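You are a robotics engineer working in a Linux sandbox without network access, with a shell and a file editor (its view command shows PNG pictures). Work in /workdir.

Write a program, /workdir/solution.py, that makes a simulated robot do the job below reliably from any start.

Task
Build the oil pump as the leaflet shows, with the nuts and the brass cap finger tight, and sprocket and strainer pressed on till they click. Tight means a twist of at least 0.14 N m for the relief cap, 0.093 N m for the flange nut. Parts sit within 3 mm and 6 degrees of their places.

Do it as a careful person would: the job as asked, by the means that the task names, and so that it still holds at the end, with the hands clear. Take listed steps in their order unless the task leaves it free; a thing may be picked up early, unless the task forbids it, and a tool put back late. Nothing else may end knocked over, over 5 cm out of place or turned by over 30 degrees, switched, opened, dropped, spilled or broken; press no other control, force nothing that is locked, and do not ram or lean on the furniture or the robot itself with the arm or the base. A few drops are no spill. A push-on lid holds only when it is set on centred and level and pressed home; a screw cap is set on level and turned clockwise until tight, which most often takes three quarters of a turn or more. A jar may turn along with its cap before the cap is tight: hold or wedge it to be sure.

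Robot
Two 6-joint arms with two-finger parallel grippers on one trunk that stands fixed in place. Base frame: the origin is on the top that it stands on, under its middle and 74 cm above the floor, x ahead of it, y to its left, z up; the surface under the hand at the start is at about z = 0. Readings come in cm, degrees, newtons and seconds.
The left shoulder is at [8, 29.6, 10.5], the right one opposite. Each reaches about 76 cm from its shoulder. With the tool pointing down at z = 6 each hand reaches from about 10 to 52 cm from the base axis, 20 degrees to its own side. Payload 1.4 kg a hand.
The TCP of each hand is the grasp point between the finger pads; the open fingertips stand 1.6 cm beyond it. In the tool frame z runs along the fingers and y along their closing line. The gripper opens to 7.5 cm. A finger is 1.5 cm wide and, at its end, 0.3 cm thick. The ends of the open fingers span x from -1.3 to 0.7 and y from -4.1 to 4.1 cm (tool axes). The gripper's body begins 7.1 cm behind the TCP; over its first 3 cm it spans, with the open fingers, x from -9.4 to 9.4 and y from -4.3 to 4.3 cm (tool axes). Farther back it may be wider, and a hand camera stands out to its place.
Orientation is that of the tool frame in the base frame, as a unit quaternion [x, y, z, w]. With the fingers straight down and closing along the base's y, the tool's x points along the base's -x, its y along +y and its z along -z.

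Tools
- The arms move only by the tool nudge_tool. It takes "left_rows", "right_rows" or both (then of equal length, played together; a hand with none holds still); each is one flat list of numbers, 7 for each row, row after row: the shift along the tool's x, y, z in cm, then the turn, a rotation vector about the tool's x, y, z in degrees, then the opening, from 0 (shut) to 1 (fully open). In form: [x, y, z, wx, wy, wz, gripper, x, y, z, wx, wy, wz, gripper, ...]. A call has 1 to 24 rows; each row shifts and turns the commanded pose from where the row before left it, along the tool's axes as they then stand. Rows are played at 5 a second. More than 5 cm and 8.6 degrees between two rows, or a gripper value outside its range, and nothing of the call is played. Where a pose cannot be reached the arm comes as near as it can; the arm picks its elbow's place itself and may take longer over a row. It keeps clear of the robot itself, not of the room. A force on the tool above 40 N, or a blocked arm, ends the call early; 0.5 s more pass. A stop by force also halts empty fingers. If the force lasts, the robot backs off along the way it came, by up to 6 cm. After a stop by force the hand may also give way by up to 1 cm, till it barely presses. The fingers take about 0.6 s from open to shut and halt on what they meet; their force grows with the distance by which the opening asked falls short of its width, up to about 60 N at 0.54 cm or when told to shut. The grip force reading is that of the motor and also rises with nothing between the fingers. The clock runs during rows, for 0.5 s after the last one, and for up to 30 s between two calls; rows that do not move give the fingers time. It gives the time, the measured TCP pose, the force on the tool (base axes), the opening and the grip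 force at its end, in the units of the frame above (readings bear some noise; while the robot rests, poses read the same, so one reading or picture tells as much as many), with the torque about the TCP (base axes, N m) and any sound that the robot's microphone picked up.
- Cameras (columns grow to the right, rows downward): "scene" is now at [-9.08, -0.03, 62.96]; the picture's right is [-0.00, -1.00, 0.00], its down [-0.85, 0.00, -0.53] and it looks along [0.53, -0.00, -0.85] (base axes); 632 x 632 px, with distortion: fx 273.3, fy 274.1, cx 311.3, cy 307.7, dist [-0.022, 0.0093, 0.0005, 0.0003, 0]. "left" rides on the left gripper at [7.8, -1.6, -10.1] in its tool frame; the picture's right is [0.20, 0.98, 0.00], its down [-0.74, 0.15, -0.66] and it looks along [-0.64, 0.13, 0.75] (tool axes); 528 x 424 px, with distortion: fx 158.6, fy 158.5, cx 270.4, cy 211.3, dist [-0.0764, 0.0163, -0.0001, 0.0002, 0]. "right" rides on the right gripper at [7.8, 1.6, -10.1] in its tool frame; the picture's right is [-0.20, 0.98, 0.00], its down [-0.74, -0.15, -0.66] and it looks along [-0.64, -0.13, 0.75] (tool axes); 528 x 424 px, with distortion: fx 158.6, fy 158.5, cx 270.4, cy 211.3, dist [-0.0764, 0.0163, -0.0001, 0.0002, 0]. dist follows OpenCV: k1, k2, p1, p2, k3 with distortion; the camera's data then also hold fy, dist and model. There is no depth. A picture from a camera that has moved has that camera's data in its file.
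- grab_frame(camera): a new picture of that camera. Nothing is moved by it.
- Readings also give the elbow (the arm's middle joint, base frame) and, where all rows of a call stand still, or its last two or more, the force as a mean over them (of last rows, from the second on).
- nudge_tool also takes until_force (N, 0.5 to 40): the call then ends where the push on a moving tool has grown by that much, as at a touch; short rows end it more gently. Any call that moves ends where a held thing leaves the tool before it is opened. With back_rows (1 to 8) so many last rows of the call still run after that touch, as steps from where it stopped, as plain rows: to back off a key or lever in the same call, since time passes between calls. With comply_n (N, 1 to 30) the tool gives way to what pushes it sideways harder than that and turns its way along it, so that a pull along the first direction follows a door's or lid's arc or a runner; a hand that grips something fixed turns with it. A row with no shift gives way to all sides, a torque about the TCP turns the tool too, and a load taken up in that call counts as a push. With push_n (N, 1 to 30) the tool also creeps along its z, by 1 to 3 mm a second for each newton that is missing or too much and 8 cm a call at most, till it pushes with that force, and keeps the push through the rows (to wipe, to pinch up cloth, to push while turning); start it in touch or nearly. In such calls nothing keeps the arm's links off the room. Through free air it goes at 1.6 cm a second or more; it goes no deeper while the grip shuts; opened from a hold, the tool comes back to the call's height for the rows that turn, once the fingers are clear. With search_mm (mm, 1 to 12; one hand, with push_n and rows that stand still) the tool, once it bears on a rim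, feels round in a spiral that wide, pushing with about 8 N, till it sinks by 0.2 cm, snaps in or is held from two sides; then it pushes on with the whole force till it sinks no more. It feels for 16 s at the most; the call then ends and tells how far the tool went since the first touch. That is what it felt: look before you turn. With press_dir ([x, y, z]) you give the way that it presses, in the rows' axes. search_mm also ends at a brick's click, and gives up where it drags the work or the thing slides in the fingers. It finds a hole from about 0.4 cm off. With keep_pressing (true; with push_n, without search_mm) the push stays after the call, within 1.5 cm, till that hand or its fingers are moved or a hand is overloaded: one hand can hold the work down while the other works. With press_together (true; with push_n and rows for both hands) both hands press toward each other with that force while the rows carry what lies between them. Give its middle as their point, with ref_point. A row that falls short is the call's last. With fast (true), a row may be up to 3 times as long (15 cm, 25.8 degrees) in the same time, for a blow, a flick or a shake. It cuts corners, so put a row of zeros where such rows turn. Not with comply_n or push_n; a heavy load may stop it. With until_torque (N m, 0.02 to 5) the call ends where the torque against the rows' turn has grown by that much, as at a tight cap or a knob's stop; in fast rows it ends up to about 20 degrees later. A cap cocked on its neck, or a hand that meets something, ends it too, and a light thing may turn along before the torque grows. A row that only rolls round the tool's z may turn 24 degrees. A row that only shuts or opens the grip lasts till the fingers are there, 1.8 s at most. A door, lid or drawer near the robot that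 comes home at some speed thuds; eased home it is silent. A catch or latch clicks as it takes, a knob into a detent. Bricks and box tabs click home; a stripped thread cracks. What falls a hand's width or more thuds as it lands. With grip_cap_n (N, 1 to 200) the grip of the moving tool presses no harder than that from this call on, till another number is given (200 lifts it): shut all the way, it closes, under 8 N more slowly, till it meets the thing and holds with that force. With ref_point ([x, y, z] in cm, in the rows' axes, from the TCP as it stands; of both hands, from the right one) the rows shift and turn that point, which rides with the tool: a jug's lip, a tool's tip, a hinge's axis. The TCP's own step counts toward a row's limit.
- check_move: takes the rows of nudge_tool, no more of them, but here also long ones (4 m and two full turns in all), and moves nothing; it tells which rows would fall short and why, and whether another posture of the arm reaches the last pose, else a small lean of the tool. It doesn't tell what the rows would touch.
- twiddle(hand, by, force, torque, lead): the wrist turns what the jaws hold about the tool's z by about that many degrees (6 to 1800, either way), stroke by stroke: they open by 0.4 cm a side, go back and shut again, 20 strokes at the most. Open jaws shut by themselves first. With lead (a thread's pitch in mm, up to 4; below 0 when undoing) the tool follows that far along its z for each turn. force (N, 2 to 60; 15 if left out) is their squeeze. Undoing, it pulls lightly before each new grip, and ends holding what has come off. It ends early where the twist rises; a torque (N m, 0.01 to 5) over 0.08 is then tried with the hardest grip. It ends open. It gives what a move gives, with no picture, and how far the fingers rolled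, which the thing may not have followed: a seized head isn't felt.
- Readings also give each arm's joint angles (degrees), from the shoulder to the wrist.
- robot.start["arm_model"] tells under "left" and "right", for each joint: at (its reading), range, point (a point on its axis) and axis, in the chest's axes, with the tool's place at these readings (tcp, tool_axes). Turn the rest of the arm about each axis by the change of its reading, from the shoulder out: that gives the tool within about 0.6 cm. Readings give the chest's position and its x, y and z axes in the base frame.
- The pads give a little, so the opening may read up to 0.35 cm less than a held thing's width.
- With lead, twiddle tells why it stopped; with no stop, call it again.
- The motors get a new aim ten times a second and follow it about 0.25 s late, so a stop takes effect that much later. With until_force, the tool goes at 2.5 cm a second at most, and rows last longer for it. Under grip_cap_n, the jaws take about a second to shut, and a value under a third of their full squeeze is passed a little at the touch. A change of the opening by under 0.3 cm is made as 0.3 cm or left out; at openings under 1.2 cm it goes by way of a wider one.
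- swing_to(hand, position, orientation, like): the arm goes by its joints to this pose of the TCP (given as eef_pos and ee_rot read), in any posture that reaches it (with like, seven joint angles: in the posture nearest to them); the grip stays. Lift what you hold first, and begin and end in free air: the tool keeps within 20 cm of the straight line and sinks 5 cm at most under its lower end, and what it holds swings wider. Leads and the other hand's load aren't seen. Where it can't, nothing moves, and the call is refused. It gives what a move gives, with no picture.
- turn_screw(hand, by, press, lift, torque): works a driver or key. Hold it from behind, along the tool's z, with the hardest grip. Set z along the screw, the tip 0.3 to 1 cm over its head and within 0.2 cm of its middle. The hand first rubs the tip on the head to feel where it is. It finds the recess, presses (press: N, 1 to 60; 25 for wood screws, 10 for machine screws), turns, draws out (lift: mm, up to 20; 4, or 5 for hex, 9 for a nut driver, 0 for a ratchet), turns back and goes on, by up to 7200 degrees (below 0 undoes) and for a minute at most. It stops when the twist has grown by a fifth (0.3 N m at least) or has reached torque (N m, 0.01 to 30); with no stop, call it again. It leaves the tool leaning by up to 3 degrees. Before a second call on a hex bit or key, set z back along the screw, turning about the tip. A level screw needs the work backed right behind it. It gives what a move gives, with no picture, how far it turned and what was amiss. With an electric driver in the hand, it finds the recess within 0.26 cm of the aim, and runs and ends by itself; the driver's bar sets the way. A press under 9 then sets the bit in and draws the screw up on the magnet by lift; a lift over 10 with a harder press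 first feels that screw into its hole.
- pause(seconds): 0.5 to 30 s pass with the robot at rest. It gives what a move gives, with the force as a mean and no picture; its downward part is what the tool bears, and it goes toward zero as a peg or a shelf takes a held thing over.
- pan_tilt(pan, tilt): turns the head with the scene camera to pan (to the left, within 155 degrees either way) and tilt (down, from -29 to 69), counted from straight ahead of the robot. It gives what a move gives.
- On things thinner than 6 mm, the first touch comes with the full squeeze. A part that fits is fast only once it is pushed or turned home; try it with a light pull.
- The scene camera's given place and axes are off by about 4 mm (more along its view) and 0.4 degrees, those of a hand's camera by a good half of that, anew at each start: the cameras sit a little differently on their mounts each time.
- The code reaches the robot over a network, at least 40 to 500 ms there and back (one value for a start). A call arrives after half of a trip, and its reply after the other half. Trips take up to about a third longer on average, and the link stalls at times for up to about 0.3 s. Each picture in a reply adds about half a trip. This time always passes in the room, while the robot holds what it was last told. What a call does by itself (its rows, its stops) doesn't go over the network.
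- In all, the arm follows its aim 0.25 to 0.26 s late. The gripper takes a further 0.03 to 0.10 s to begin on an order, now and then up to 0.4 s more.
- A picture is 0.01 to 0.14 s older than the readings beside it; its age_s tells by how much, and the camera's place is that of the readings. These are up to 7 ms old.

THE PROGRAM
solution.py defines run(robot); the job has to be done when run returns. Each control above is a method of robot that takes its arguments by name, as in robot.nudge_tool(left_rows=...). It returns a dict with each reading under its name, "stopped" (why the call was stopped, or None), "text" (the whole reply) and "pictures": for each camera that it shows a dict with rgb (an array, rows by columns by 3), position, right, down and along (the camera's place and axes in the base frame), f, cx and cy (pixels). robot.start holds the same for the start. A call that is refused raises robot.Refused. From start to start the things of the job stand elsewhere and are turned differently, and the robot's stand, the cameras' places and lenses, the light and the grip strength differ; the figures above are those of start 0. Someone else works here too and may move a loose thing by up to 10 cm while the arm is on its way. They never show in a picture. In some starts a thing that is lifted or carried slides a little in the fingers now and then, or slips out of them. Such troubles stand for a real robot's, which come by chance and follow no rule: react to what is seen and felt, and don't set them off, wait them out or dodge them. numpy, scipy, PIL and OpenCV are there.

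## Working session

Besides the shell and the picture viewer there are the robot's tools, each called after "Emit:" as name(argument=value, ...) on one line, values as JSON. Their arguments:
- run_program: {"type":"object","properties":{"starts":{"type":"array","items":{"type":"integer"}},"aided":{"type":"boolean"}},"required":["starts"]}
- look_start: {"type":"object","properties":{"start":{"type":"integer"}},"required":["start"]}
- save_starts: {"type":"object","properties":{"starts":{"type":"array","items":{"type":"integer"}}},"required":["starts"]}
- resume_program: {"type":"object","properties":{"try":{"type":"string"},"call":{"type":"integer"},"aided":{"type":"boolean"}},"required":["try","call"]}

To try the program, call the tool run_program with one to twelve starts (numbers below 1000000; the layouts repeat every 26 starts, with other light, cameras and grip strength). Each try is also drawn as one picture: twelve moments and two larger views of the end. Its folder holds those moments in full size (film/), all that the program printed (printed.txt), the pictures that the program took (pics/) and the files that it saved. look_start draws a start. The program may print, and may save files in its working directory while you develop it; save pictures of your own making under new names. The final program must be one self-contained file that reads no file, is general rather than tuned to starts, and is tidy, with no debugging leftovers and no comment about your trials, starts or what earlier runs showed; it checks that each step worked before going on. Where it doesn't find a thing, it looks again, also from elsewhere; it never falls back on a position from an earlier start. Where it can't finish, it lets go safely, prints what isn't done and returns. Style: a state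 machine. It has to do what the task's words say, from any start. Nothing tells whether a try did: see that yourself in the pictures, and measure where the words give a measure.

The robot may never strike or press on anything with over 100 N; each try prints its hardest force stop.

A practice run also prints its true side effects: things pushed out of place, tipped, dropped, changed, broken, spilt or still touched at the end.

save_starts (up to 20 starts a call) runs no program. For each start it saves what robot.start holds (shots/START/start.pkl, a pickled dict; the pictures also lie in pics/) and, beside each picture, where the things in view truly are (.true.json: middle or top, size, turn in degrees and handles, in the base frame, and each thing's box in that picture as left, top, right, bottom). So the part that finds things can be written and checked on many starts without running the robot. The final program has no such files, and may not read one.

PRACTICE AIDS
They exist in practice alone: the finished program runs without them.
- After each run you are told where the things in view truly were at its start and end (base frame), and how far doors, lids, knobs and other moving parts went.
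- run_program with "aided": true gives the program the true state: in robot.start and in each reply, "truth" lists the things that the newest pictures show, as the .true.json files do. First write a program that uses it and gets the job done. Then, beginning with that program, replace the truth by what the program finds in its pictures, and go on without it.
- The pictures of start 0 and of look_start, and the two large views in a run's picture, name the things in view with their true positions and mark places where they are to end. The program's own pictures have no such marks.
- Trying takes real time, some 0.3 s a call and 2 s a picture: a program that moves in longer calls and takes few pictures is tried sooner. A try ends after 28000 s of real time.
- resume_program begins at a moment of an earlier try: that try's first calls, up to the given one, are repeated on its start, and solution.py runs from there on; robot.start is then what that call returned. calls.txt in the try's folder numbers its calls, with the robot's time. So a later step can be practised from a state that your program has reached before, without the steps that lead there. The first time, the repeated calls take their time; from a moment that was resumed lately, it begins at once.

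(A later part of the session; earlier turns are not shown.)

View /workdir/tmp/a.png

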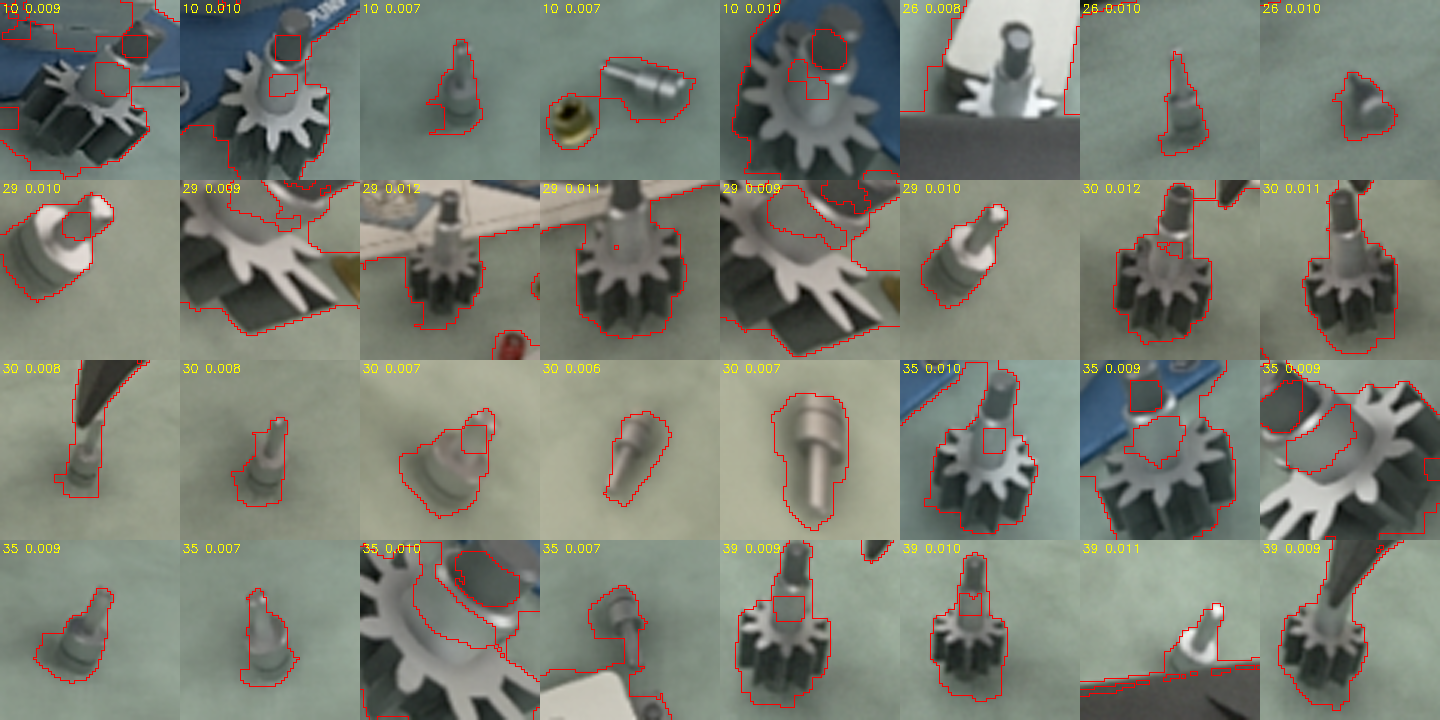

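```bash
cd /workdir && wc -l src/*.py dev/*.py lib.py tools.py && cat mk.sh && cat src/p0*.py src/p1_geom.py src/p2_solid.py
```

```text
    66 src/explore_base.py
   116 src/p1_geom.py
   160 src/p2_solid.py
   193 src/p30_models.py
    69 src/p35_kinds.py
   258 src/p4_view.py
   129 src/p5_find.py
   198 src/p6_arm.py
    86 src/p7_bench.py
   104 src/p8_plan.py
    79 src/x_survey.py
    27 dev/ba.py
    19 dev/ba2.py
    15 dev/c1.py
    37 dev/c2.py
    14 dev/c3.py
    27 dev/cal1.py
    32 dev/cal2.py
    59 dev/cal3.py
    32 dev/cal4.py
    60 dev/cal5.py
    24 dev/cal6.py
    32 dev/cal7.py
    44 dev/cal8.py
    11 dev/d1.py
    12 dev/d2.py
     7 dev/d3.py
    23 dev/d4.py
    21 dev/d5.py
    25 dev/d6.py
    36 dev/err.py
    32 dev/fing.py
     9 dev/odd.py
    35 dev/parts.py
    18 dev/rec.py
    15 dev/selfc.py
    22 dev/x1.py
    25 dev/x2.py
    22 dev/x3.py
    17 dev/x4.py
    23 dev/x5.py
    54 dev/x_cal.py
   155 dev/xb.py
    95 lib.py
    32 tools.py
  2569 total
#!/bin/bash
# mk.sh extra-files... : builds solution.py from src/p*.py plus dev files
cd /workdir
python3 - "$@" <<'P'
import sys,glob
s='\n\n\n'.join(open(f).read().strip('\n') for f in sorted(glob.glob('src/p[0-9]*.py'))+sys.argv[1:])+'\n'
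open('solution.py','w').write(s); compile(s,'solution.py','exec'); print(s.count('\n'),'lines')
P
import itertools
import math
from dataclasses import dataclass, field
from functools import cached_property, lru_cache

import cv2
import numpy as np
from scipy import ndimage
from scipy.spatial import ConvexHull, cKDTree
from scipy.spatial.transform import Rotation


# ---------------------------------------------------------------------------
# Poses: 4 x 4 matrices, in centimetres and degrees
# ---------------------------------------------------------------------------

UP = np.array([0.0, 0.0, 1.0])


def shift(x, y=None, z=None):
    offset = np.asarray(x, float) if y is None else np.stack(np.broadcast_arrays(x, y, z), -1)
    pose = np.tile(np.eye(4), offset.shape[:-1] + (1, 1))
    pose[..., :3, 3] = offset
    return pose


def turn(vector):
    """The pose that turns by a rotation vector."""
    pose = np.eye(4)
    pose[:3, :3] = cv2.Rodrigues(np.radians(np.asarray(vector, float)))[0]
    return pose


def turn_round(axis, angle):
    a, b = (axis + 1) % 3, (axis + 2) % 3
    pose = np.tile(np.eye(4), np.shape(angle) + (1, 1))
    pose[..., a, a] = pose[..., b, b] = np.cos(np.radians(angle))
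    pose[..., b, a] = np.sin(np.radians(angle))
    pose[..., a, b] = -pose[..., b, a]
    return pose


def turn_x(angle):
    return turn_round(0, angle)


def turn_y(angle):
    return turn_round(1, angle)


def turn_z(angle):
    return turn_round(2, angle)


def turn_of(pose):
    """The rotation vector of a pose."""
    return Rotation.from_matrix(pose[..., :3, :3]).as_rotvec(degrees=True)


def turn_about(point, vector):
    return shift(point) @ turn(vector) @ shift(-np.asarray(point))


def inverse(pose):
    back = pose.copy()
    back[..., :3, :3] = np.swapaxes(pose[..., :3, :3], -1, -2)
    back[..., :3, 3:] = -back[..., :3, :3] @ pose[..., :3, 3:]
    return back


def apply(pose, points):
    """Carries a point or a row of points along with a pose, or with each of many."""
    points = np.asarray(points, float)
    offset = pose[..., :3, 3] if points.ndim == 1 else pose[..., None, :3, 3]
    return points @ np.swapaxes(pose[..., :3, :3], -1, -2) + offset


def difference(a, b):
    """The shift and the turn, in the outer frame's axes, that take pose a to pose b."""
    return np.r_[b[:3, 3] - a[:3, 3], turn_of(b @ inverse(a))]


def moved(pose, step):
    return shift(step[:3]) @ turn_about(pose[:3, 3], step[3:]) @ pose


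def length(vector):
    return float(np.linalg.norm(vector))


def unit(vectors):
    vectors = np.asarray(vectors, float)
    return vectors / (np.linalg.norm(vectors, axis=-1, keepdims=True) + 1e-12)


def wrap(angle, period=360.0):
    return (angle + period / 2) % period - period / 2


def bearing(vector):
    return math.degrees(math.atan2(vector[1], vector[0]))


def turn_between(a, b):
    """The shortest rotation vector that takes direction a to direction b."""
    axis = np.cross(a, b)
    return unit(axis) * math.degrees(math.atan2(length(axis), np.dot(a, b)))


def tilt_of(pose):
    return np.degrees(np.arccos(np.clip(pose[..., 2, 2], -1, 1)))


def combinations(*axes):
    """Each combination of the axes' values, as one flat array for each axis."""
    return [column.ravel() for column in np.meshgrid(*axes, indexing="ij")]
# ---------------------------------------------------------------------------
# Shapes: stacks of prisms and cones that know their own edges
# ---------------------------------------------------------------------------

def circle(radius, x=0.0, y=0.0, corners=36):
    angles = np.arange(corners) * 2 * np.pi / corners
    return np.c_[x + radius * np.cos(angles), y + radius * np.sin(angles)]


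def rectangle(width, depth, x=0.0, y=0.0):
    return np.array([(-1, -1), (1, -1), (1, 1), (-1, 1)]) * (width / 2, depth / 2) + (x, y)


def hull(*outlines):
    points = np.vstack(outlines)
    return points[ConvexHull(points).vertices]


def toothed(teeth, flank):
    """The outline of a wheel; flank lists (radius, half width) from a tooth's root to its tip."""
    tooth = [(r, -w, 0) for r, w in flank] + [(r, w, 0) for r, w in flank[::-1]]
    return np.vstack([apply(turn_z(360 * k / teeth), tooth)[:, :2] for k in range(teeth)])


HIDDEN, FAINT, CLEAR = range(3)


@dataclass
class Layer:
    """An outline drawn from height low to high; a convex one may end there in another outline, head.

    shows tells how well the lower rim, the upper rim and the corners between them can be seen:
    a faint edge counts only where it borders on the background.
    """
    outline: np.ndarray
    low: float
    high: float
    head: np.ndarray = None
    hole: bool = False
    shows: tuple = (CLEAR, CLEAR, CLEAR)

    def rings(self):
        head = self.outline if self.head is None else self.head
        return [np.c_[ring, np.full(len(ring), z)] for ring, z in ((self.outline, self.low), (head, self.high))]

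    def walls(self):
        foot, head = self.rings()
        return unit(np.cross(np.roll(foot, -1, 0) - foot, head - foot))


def bore(outline, low, high):
    return Layer(outline, low, high, hole=True, shows=(CLEAR if low == 0 else HIDDEN, CLEAR, HIDDEN))


def turned(profile, x=0.0, y=0.0):
    """The layers of a round piece, from its profile as (height, radius) pairs."""
    return [Layer(circle(r0, x, y), z0, z1, None if r0 == r1 else circle(r1, x, y), shows=(FAINT, FAINT, FAINT))
            for (z0, r0), (z1, r1) in zip(profile, profile[1:]) if z1 > z0]


class Solid:
    """Layers, each added to or bored out of those before; band is (low, high, radius) of a dark ring on it."""
    CELL = 0.04
    CREASE = math.cos(math.radians(40))

    def __init__(self, layers, spacing=0.15, band=None):
        self.pieces = [np.vstack(layer.rings()) for layer in layers if not layer.hole]
        corners = np.vstack(self.pieces)
        self.corners = corners[ConvexHull(corners).vertices]
        self.least, self.most = corners.min(0), corners.max(0)
        self.middle, self.radius = (self.least + self.most) / 2, length(self.most - self.least) / 2
        self.layers = [(layer, self._inside_test(layer)) for layer in layers]
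        samples = [edge for layer in layers for edge in self._edges(layer, spacing)]
        points, along, first, second, shows = (np.concatenate(column) for column in zip(*samples))
        around = [self.contains(points + 0.08 * (a * unit(first + second) + b * unit(first - second)))
                  for a, b in ((1, 0), (-1, 0), (0, 1), (0, -1))]
        sharp = np.sum(first * second, 1) < self.CREASE
        real = (~around[0] & around[1]) & (shows != HIDDEN) & ~(sharp & (around[2] != around[3]))
        samples = [[column[real] for column in (points, along, first, second, sharp & (shows == CLEAR), ~real)]]
        for height, sign in zip(band or (), (1, -1)):
            out, always = np.c_[circle(1), np.zeros(36)], np.ones(36, bool)
            samples.append((out * band[2] + height * UP, sign * np.cross(UP, out), out, out, always, always))
        self.points, self.along, *self.faces, self.clear, self.dark_on_left = map(np.concatenate, zip(*samples))

    def _inside_test(self, layer):
        if layer.head is not None:
            walls = layer.walls()
            offsets = np.sum(walls * layer.rings()[0], 1)
            return lambda points: np.all(points @ walls.T < offsets, 1)
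        size = np.ceil((self.most - self.least)[:2] / self.CELL).astype(int) + 2
        corners = np.round((layer.outline - self.least[:2]) / self.CELL * 16).astype(np.int32)
        mask = cv2.fillPoly(np.zeros(size[::-1], np.uint8), [corners], 1, shift=4).T > 0
        return lambda points: mask[tuple(np.round((points[:, :2] - self.least[:2]) / self.CELL).astype(int).T)]

    @staticmethod
    def _edges(layer, spacing):
        """Yields points on edges, with the edge's direction, its two faces' normals and how it shows."""
        foot, head = layer.rings()
        walls = layer.walls() * (-1 if layer.hole else 1)
        for shows, ring, normal in zip(layer.shows, (foot, head), (-UP, UP)):
            sides = np.roll(ring, -1, 0) - ring
            ends = np.r_[0, np.cumsum(np.linalg.norm(sides, axis=1))]
            number = max(16, int(ends[-1] / spacing))
            marks = (np.arange(number) + 0.5) * ends[-1] / number
            side = np.searchsorted(ends, marks) - 1
            along = unit(sides[side])
            for sign in (1, -1):
                yield (ring[side] + along * (marks - ends[side])[:, None], along, walls[side],
                       np.tile(sign * normal, (number, 1)), np.full(number, shows))
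        number = int(np.linalg.norm(head - foot, axis=1).max() / spacing)
        for k in range(number):
            yield (foot + (head - foot) * (k + 0.5) / number, unit(head - foot), walls, np.roll(walls, 1, 0),
                   np.full(len(foot), layer.shows[2]))

    def contains(self, points):
        result = np.zeros(points.shape[:-1], bool)
        near = np.all((points > self.least) & (points < self.most), axis=-1)
        points = points[near]
        inside = np.zeros(len(points), bool)
        for layer, test in self.layers:
            level = np.flatnonzero((points[:, 2] >= layer.low) & (points[:, 2] < layer.high))
            inside[level[test(points[level])]] = not layer.hole
        result[near] = inside
        return result

    def hides(self, points, eye):
        """Which of the points the solid hides from the eye (all in the solid's frame)."""
        rays = eye - points
        reach = np.linalg.norm(rays, axis=1)
        rays = rays / reach[:, None] + 1e-9
        a, b = (self.least - points) / rays, (self.most - points) / rays
        enter = np.maximum(np.minimum(a, b).max(1), 0.1)
        leave = np.minimum(np.maximum(a, b).min(1), reach)
        crossing = np.flatnonzero(leave > enter)
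        steps = enter[crossing, None] + (leave - enter)[crossing, None] * np.linspace(0.02, 1, 36) ** 1.5
        hidden = np.zeros(len(points), bool)
        hidden[crossing] = self.contains(points[crossing, None] + steps[..., None] * rays[crossing, None]).any(1)
        return hidden

    def edges_seen_from(self, eye):
        first, second = (np.sum(face * (eye - self.points), 1) > 0 for face in self.faces)
        index = np.flatnonzero((first != second) | (self.clear & first))
        lifted = self.points[index] + 0.07 * unit(self.faces[0][index] + self.faces[1][index])
        return index[~self.hides(lifted, eye)]

    @cached_property
    def _distance_field(self):
        cell = max(0.08, (self.most - self.least).max() / 100)
        origin = self.least - 1.5 + cell / 2
        axes = [np.arange(low, high + 1.5, cell) for low, high in zip(origin, self.most)]
        outside = ~self.contains(np.stack(np.meshgrid(*axes, indexing="ij"), -1))
        return origin, cell, (ndimage.distance_transform_edt(outside) - 0.5) * cell

    def distance(self, points):
        """How far points in the solid's frame are from it, at the least."""
        origin, cell, distances = self._distance_field
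        cells = (points - origin) / cell
        nearest = np.clip(cells, 0, np.array(distances.shape) - 1)
        within = distances[tuple(np.moveaxis(np.round(nearest).astype(int), -1, 0))]
        return np.sign(within) * np.hypot(within, np.linalg.norm(cells - nearest, axis=-1) * cell)cat: 'src/p0*.py': No such file or directory
```

```bash
cd /workdir && cat src/p30_models.py src/p35_kinds.py
```

```text
# ---------------------------------------------------------------------------
# The pump. Its frame lies on the bench under the middle between the gears, with
# x toward the relief valve; each part's frame lies at its foot, on its axis.
# ---------------------------------------------------------------------------

SHAFTS = ((-1.6, 0.0), (1.6, 0.0))
STUDS = ((-5.2, 0.0), (2.4, 3.5), (2.4, -3.5))
VALVE = (7.2, 0.0)
PORT = (-2.4, 6.0)
PLATE_SIZE, PLATE_MIDDLE = (19.6, 15.0), (1.0, 1.32)
PLATE_TOP, POCKET_FLOOR, BODY_TOP, VALVE_TOP, STUD_TOP = 0.77, 2.58, 4.8, 5.57, 6.95
COVER_PLATE = 0.8


def body_outline(inset):
    return hull(*(circle(radius - inset, x, y) for radius, x, y in (
        (1.27, -5.24, 0), (1.49, 2.38, -3.28), (1.76, 7.14, 0.02), (1.7, -2.35, 5.92), (1.39, -2.5, -2.29))))


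BODY = Solid([
    Layer(rectangle(*PLATE_SIZE, *PLATE_MIDDLE), 0, PLATE_TOP - 0.13, shows=(FAINT, FAINT, HIDDEN)),
    Layer(rectangle(*np.subtract(PLATE_SIZE, 0.15), *PLATE_MIDDLE), PLATE_TOP - 0.13, PLATE_TOP,
          shows=(HIDDEN, FAINT, HIDDEN)),
    *(Layer(circle(0.72, PLATE_MIDDLE[0] + x, PLATE_MIDDLE[1] + y), PLATE_TOP, PLATE_TOP + 0.12,
            shows=(CLEAR, FAINT, HIDDEN)) for x in (-8.6, 8.6) for y in (-6.3, 6.3)),
    *(Layer(circle(0.55, PLATE_MIDDLE[0] + x, PLATE_MIDDLE[1] + y), PLATE_TOP + 0.12, PLATE_TOP + 0.55,
            shows=(HIDDEN, HIDDEN, HIDDEN)) for x in (-8.6, 8.6) for y in (-6.3, 6.3)),
    Layer(body_outline(0), PLATE_TOP, BODY_TOP - 0.07, shows=(HIDDEN, CLEAR, HIDDEN)),
    Layer(body_outline(0.07), BODY_TOP - 0.07, BODY_TOP, shows=(HIDDEN, FAINT, HIDDEN)),
    Layer(circle(1.0, *VALVE), BODY_TOP, VALVE_TOP, shows=(CLEAR, FAINT, FAINT)),
    *(Layer(circle(0.38, *stud), BODY_TOP, STUD_TOP, shows=(CLEAR, FAINT, FAINT)) for stud in STUDS),
    *(bore(circle(1.99, *shaft), POCKET_FLOOR, BODY_TOP) for shaft in SHAFTS),
    *(bore(circle(0.73, *shaft), PLATE_TOP, POCKET_FLOOR) for shaft in SHAFTS),
    bore(circle(0.71, *VALVE), 1.0, VALVE_TOP),
    bore(circle(0.815, *PORT), 1.0, BODY_TOP)], 0.25)

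GEAR_WHEEL = Layer(toothed(10, ((1.2, 0.21), (1.55, 0.2), (1.91, 0.07))), 1.4, 3.55, shows=(FAINT, CLEAR, FAINT))
GEAR_FOOT = turned(((0, 0.58), (0.12, 0.7), (1.4, 0.7)))
LONG_GEAR = Solid([*GEAR_FOOT, GEAR_WHEEL,
                   *turned(((3.55, 0.7), (5.7, 0.7), (5.8, 0.6), (5.8, 0.49), (7.28, 0.49), (7.4, 0.37)))])
SHORT_GEAR = Solid([*GEAR_FOOT, GEAR_WHEEL, *turned(((3.55, 0.7), (4.68, 0.7), (4.8, 0.58)))])
COVER = Solid([
    Layer(hull(*(circle(1.07, *stud) for stud in STUDS), *(circle(2.55, *shaft) for shaft in SHAFTS)), 0, COVER_PLATE),
    Layer(hull(*(circle(1.16, *shaft) for shaft in SHAFTS)), COVER_PLATE, 2.2, shows=(FAINT, CLEAR, FAINT)),
    *(bore(circle(0.47, *stud), 0, COVER_PLATE) for stud in STUDS),
    *(bore(circle(0.74, *shaft), 0, 2.2) for shaft in SHAFTS)], 0.2)
NUT = Solid([*turned(((0, 0.85), (0.1, 0.85), (0.26, 0.72))),
             Layer(circle(0.745, corners=6), 0.26, 1.05, shows=(CLEAR, CLEAR, FAINT)), bore(circle(0.41), 0, 1.05)], 0.1)
PISTON = Solid(turned(((0, 0.58), (0.1, 0.68), (1.9, 0.68), (1.96, 0.62), (1.96, 0.3), (4.1, 0.3), (4.2, 0.2))), 0.1,
               band=(0.77, 0.96, 0.68))
SPRING = Solid([*turned(((0, 0.6), (2.6, 0.6))), bore(circle(0.44), 0.01, 2.6)], 0.1)
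CAP = Solid([Layer(circle(1.52, corners=6), 0, 2.83, shows=(CLEAR, FAINT, CLEAR)),
             Layer(circle(1.52, corners=6), 2.83, 2.9, circle(1.43, corners=6), shows=(FAINT, FAINT, FAINT)),
             bore(circle(1.03), 0, 2.6)])
SPROCKET = Solid([Layer(toothed(18, ((2.33, 0.255), (2.7, 0.055))), 0, 0.38, shows=(FAINT, CLEAR, HIDDEN)),
                  Layer(circle(1.08), 0.38, 1.4), bore(circle(0.55), 0, 1.4)])
STRAINER = Solid(turned(((0, 0.66), (0.15, 0.81), (1.5, 0.81), (1.5, 1.08), (1.75, 1.08), (1.75, 0.81), (5.47, 0.81),
                         (6.5, 2.4), (7.4, 2.4))))

LARGE_RACK = Solid([Layer(rectangle(17.0, 5.66), 0, 1.6, shows=(FAINT, CLEAR, FAINT)),
                    Layer(rectangle(20.6, 2.4), 0, 0.3, shows=(HIDDEN, HIDDEN, HIDDEN)),
                    *(bore(circle(0.75, x), 0.3, 1.6) for x in (-5.7, 0, 5.7))], 0.3)
SMALL_RACK = Solid([Layer(rectangle(11.0, 4.0), 0, 1.3, shows=(FAINT, CLEAR, FAINT)),
                    Layer(rectangle(14.6, 2.4), 0, 0.3, shows=(HIDDEN, HIDDEN, HIDDEN)),
                    *(bore(circle(0.7, x), 0.3, 1.3) for x in (-2.7, 2.7))], 0.3)
LEAFLET = Solid([Layer(rectangle(42, 19.3), 0, 26.5, rectangle(42, 0.3, 0, 3.5), shows=(FAINT, CLEAR, CLEAR))], 0.6)


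# ---------------------------------------------------------------------------
# The arms' build
# ---------------------------------------------------------------------------

SIDE = {"right": 1, "left": -1}
JOINT_AXES = (2, 1, 1, 1, 0, 2)
JOINT_LEAST = np.array([-148.0, -88, 2, -88, 2, -118])
JOINT_MOST = np.array([173.0, 118, 175, 88, 178, 118])
SHOULDER_OUT, UPPER_ARM, FOREARM, ELBOW_KINK, WRIST = 2.0, 26.4, 25.22, 13.76, 7.4
WRIST_TO_TOOL = np.array([4.4, 0.0, 16.63])
FULL_OPENING = 7.5
DRAWN_IN = np.array([0.0, -35, 100, 70, 90, 0])
PARKED = np.array([0.0, -35, 100, 50, 90, 0])
UPPER_ARM_BALLS, LINK_BALLS = 4, 13
POINTING_DOWN = turn_y(180)
# Cross-sections of a finger in the tool frame: z, back and front in x, inner and outer face in y.
FINGER = ((-4.81, -5.87, 0.65, 0.286, 2.244), (-1.25, -3.02, 0.65, 0.11, 0.761),
          (1.27, -0.60, 0.65, -0.013, 0.311), (1.374, -0.16, 0.50, -0.018, 0.15))
POLE = Solid([Layer(rectangle(9, 9), 0, 3), Layer(rectangle(6, 6), 3, 66, rectangle(18, 8, -6))], 5)
ARM_FOOT = Solid([Layer(rectangle(8, 21), 0, 1.5), Layer(circle(6, corners=12), 1.5, 12)], 5)


@lru_cache(maxsize=64)
def fingers(opening):
    layers = []
    for side in (-1, 1):
        rings = [rectangle(front - back, outer - inner, (front + back) / 2, side * (opening + inner + outer) / 2)
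                 for _, back, front, inner, outer in FINGER]
        layers += [Layer(rings[k], FINGER[k][0], FINGER[k + 1][0], rings[k + 1],
                         shows=(HIDDEN, FAINT if k == 2 else HIDDEN, FAINT)) for k in range(3)]
    return Solid(layers)


def arm_root(side):
    return np.array([6.0, -30.0 * side, 10.5])


def camera_mount(side):
    """Where a hand's camera is meant to sit in the tool frame."""
    right, along = unit((-0.203 * side, 0.979, 0)), unit((-0.643, -0.1333 * side, 0.7543))
    mount = shift(7.8, 1.6 * side, -10.1)
    mount[:3, :3] = Rotation.from_matrix(np.c_[right, np.cross(along, right), along]).as_matrix()
    return mount


def link_frames(side, joints):
    """The frames of the six links, each with its origin in its joint, and then the tool's."""
    q = np.moveaxis(np.asarray(joints, float), -1, 0)
    steps = (shift(arm_root(side)) @ turn_z(side * q[0]),
             shift(SHOULDER_OUT, 0, 0) @ turn_y(q[1]),
             shift(0, 0, UPPER_ARM) @ turn_y(q[2] - ELBOW_KINK),
             shift(0, 0, FOREARM) @ turn_y(q[3] + ELBOW_KINK),
             shift(0, 0, WRIST) @ turn_x(side * (q[4] - 90)),
             turn_z(side * q[5]),
             shift(WRIST_TO_TOOL))
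    return list(itertools.accumulate(steps, np.matmul))


def joint_motions(side, joints, point):
    """How a point of the tool shifts (cm) and the tool turns for a radian of each joint: one row a joint."""
    frames = link_frames(side, joints)
    axes = np.stack([frame[..., :3, axis] * (1 if axis == 1 else side) for frame, axis in zip(frames, JOINT_AXES)], -2)
    levers = np.stack([apply(frames[6], point) - frame[..., :3, 3] for frame in frames[:6]], -2)
    return np.concatenate([np.cross(axes, levers), axes], -1)


def joints_for(side, tool):
    """The joint angles for a tool pose, or for each of many; NaN where the arm is too short."""
    x, y, z = np.moveaxis(apply(tool, -WRIST_TO_TOOL) - arm_root(side), -1, 0)
    swing = np.arctan2(y, x)
    hand = turn_z(-np.degrees(swing)) @ tool
    pitch = np.arctan2(hand[..., 0, 2], hand[..., 2, 2]) % (2 * np.pi)
    out, up = np.hypot(x, y) - SHOULDER_OUT - WRIST * np.sin(pitch), z - WRIST * np.cos(pitch)
    cosine = (out ** 2 + up ** 2 - UPPER_ARM ** 2 - FOREARM ** 2) / (2 * UPPER_ARM * FOREARM)
    bend = np.arccos(np.where(np.abs(cosine) < 1, cosine, np.nan))
    shoulder = np.arctan2(out, up) - np.arctan2(FOREARM * np.sin(bend), UPPER_ARM + FOREARM * cosine)
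    elbow = bend + np.radians(ELBOW_KINK)
    yaw = np.pi / 2 - side * np.arcsin(np.clip(hand[..., 1, 2], -1, 1))
    roll = np.arctan2(hand[..., 1, 0], hand[..., 1, 1])
    return np.degrees(np.stack([side * swing, shoulder, elbow, pitch - shoulder - elbow, yaw, side * roll], -1))


def balls_along(start, end, radius, number):
    return np.c_[np.linspace(start, end, number), np.full(number, radius)]


@lru_cache(maxsize=64)
def finger_balls(opening):
    """Balls (x, y, z, radius) that cover the fingers, in the tool frame."""
    balls = []
    for z, number in ((1.38, 3), (0.85, 4), (0.1, 4), (-0.7, 5), (-1.6, 5), (-2.7, 4), (-3.9, 4)):
        back, front, inner, outer = (np.interp(z, *np.array(FINGER).T[[0, k]]) for k in (1, 2, 3, 4))
        radius = max((outer - inner) / 2, 0.17)
        for y in np.array([-1, 1]) * (opening / 2 + inner + radius):
            balls.append(balls_along((back + radius, y, z), (front - radius, y, z), radius, number))
    return np.vstack(balls)


@lru_cache(maxsize=64)
def hand_balls(side, opening):
    """Balls that cover the gripper's body and the camera, in the tool frame."""
    slides = [balls_along((-9.0, y, -5.7), (-0.4, y, -5.7), 1.3, 6) for y in (-opening / 2 - 1.2, opening / 2 + 1.2)]
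    housing = [balls_along((-8.4, y, -7.8), (-0.9, y, -7.8), 2.0, 4) for y in (-2.8, 0, 2.8)]
    camera = camera_mount(side)[:3, 3]
    return np.vstack([*slides, *housing, balls_along((-4.4, 0, -11), (-4.4, 0, -18), 3.8, 3), [(-8, 0, -10.5, 2.5)],
                      balls_along((0, 0, -14), camera, 1.2, 5), [(*(camera + (0.4, 0, -0.5)), 2.0)]])


def arm_balls(side, joints, opening, carried):
    """The centres and radii of balls that cover an arm, with some room to spare, its fingers and their load."""
    frames = link_frames(side, joints)
    links = ((frames[1], balls_along((0, 0, 8), (0, 0, UPPER_ARM), 5.0, UPPER_ARM_BALLS)),
             (frames[2] @ turn_y(ELBOW_KINK), balls_along((-6, 0, 0), (-6, 0, 24.5), 4.2, 6)),
             (frames[3], balls_along((0, 0, WRIST), (-7, 0, WRIST), 4.0, 3)),
             (frames[6], hand_balls(side, round(opening, 1)) + (0, 0, 0, 0.3)),
             (frames[6], finger_balls(round(opening, 1))),
             (frames[6], carried))
    return (np.concatenate([apply(frame, balls[:, :3]) for frame, balls in links], -2),
            np.concatenate([balls[:, 3] for _, balls in links]))


def ease(joints):
    """How many degrees the joints are from the nearest end of their range, or from a stretched elbow."""
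    spare = np.minimum(joints - JOINT_LEAST - (0, 0, 28, 0, 0, 0), JOINT_MOST - joints).min(-1)
    return np.nan_to_num(spare, nan=-99.0)
# ---------------------------------------------------------------------------
# The parts: where each may be gripped, and where it belongs
# ---------------------------------------------------------------------------

@dataclass
class Hold:
    """A place to grip a part: its height and width there, how well it serves, and its offset from the axis."""
    height: float
    width: float
    merit: float = 0.0
    offset: float = 0.0


GREY, BRASS, RED = range(3)


@dataclass(eq=False)
class Kind:
    """A kind of part, with the tilts at which it can lie.

    It looks the same after each turn by period, or after any turn if that is 0.
    """
    name: str
    solid: Solid
    period: float
    tilts: tuple
    holds: tuple
    flats: tuple = tuple(range(0, 360, 15))
    colour: int = GREY
    squeeze: float = 60.0

    @cached_property
    def resting_poses(self):
        """For each tilt, poses of all headings with the part's middle over the origin."""
        groups = []
        for tilt in self.tilts:
            headings = np.arange(0, 360 if tilt % 180 else self.period or 1, 12)
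            poses = turn_z(headings) @ turn_y(tilt) @ turn_z(self.period / 2) @ shift(-self.solid.middle)
            groups.append(shift(0, 0, -apply(poses[0], self.solid.corners)[:, 2].min()) @ poses)
        return groups


HEXAGON = tuple(range(0, 360, 60))
LONG = Kind("long shaft gear", LONG_GEAR, 36, (0, 90, 109), (Hold(5.0, 1.4), Hold(6.6, 1.0, -0.5), Hold(2.4, 3.7, -3)))
SHORT = Kind("short shaft gear", SHORT_GEAR, 36, (0, 49, 90, 133, 180), (Hold(4.2, 1.4), Hold(2.4, 3.7, -3)))
LID = Kind("pump cover", COVER, 360, (0, 180),
           (Hold(1.65, 2.32), Hold(1.65, 2.32, -1, 1.2), Hold(1.65, 2.32, -1, -1.2)), (0, 180))
FLANGE_NUT = Kind("flange nut", NUT, 60, (0, 100, 180), (Hold(0.9, 1.29),), HEXAGON, BRASS, 40)
RELIEF_PISTON = Kind("relief piston", PISTON, 0, (0, 90), (Hold(3.7, 0.6), Hold(1.5, 1.36, -2)))
RELIEF_SPRING = Kind("relief spring", SPRING, 0, (0, 90), (Hold(2.1, 1.2), Hold(1.3, 1.2, -1)), colour=RED, squeeze=20)
RELIEF_CAP = Kind("relief cap", CAP, 60, (0, 90, 180), (Hold(1.9, 2.6),), HEXAGON, BRASS)
DRIVE = Kind("drive sprocket", SPROCKET, 20, (0, 180), (Hold(1.1, 2.2),))
FILTER = Kind("oil strainer", STRAINER, 0, (76, 88, 180), (Hold(6.95, 4.8), Hold(3.4, 1.6, -2)))


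@dataclass(eq=False)
class Thing:
    """Something on the bench; while it is carried, its pose is in the tool frame."""
    solid: Solid
    pose: np.ndarray
    kind: Kind = None

    @property
    def middle(self):
        return apply(self.pose, self.solid.middle)

    def balls(self):
        points = self.solid.points[np.linspace(0, len(self.solid.points) - 1, 40).astype(int)]
        return np.c_[apply(self.pose, points), np.zeros(len(points))]
```

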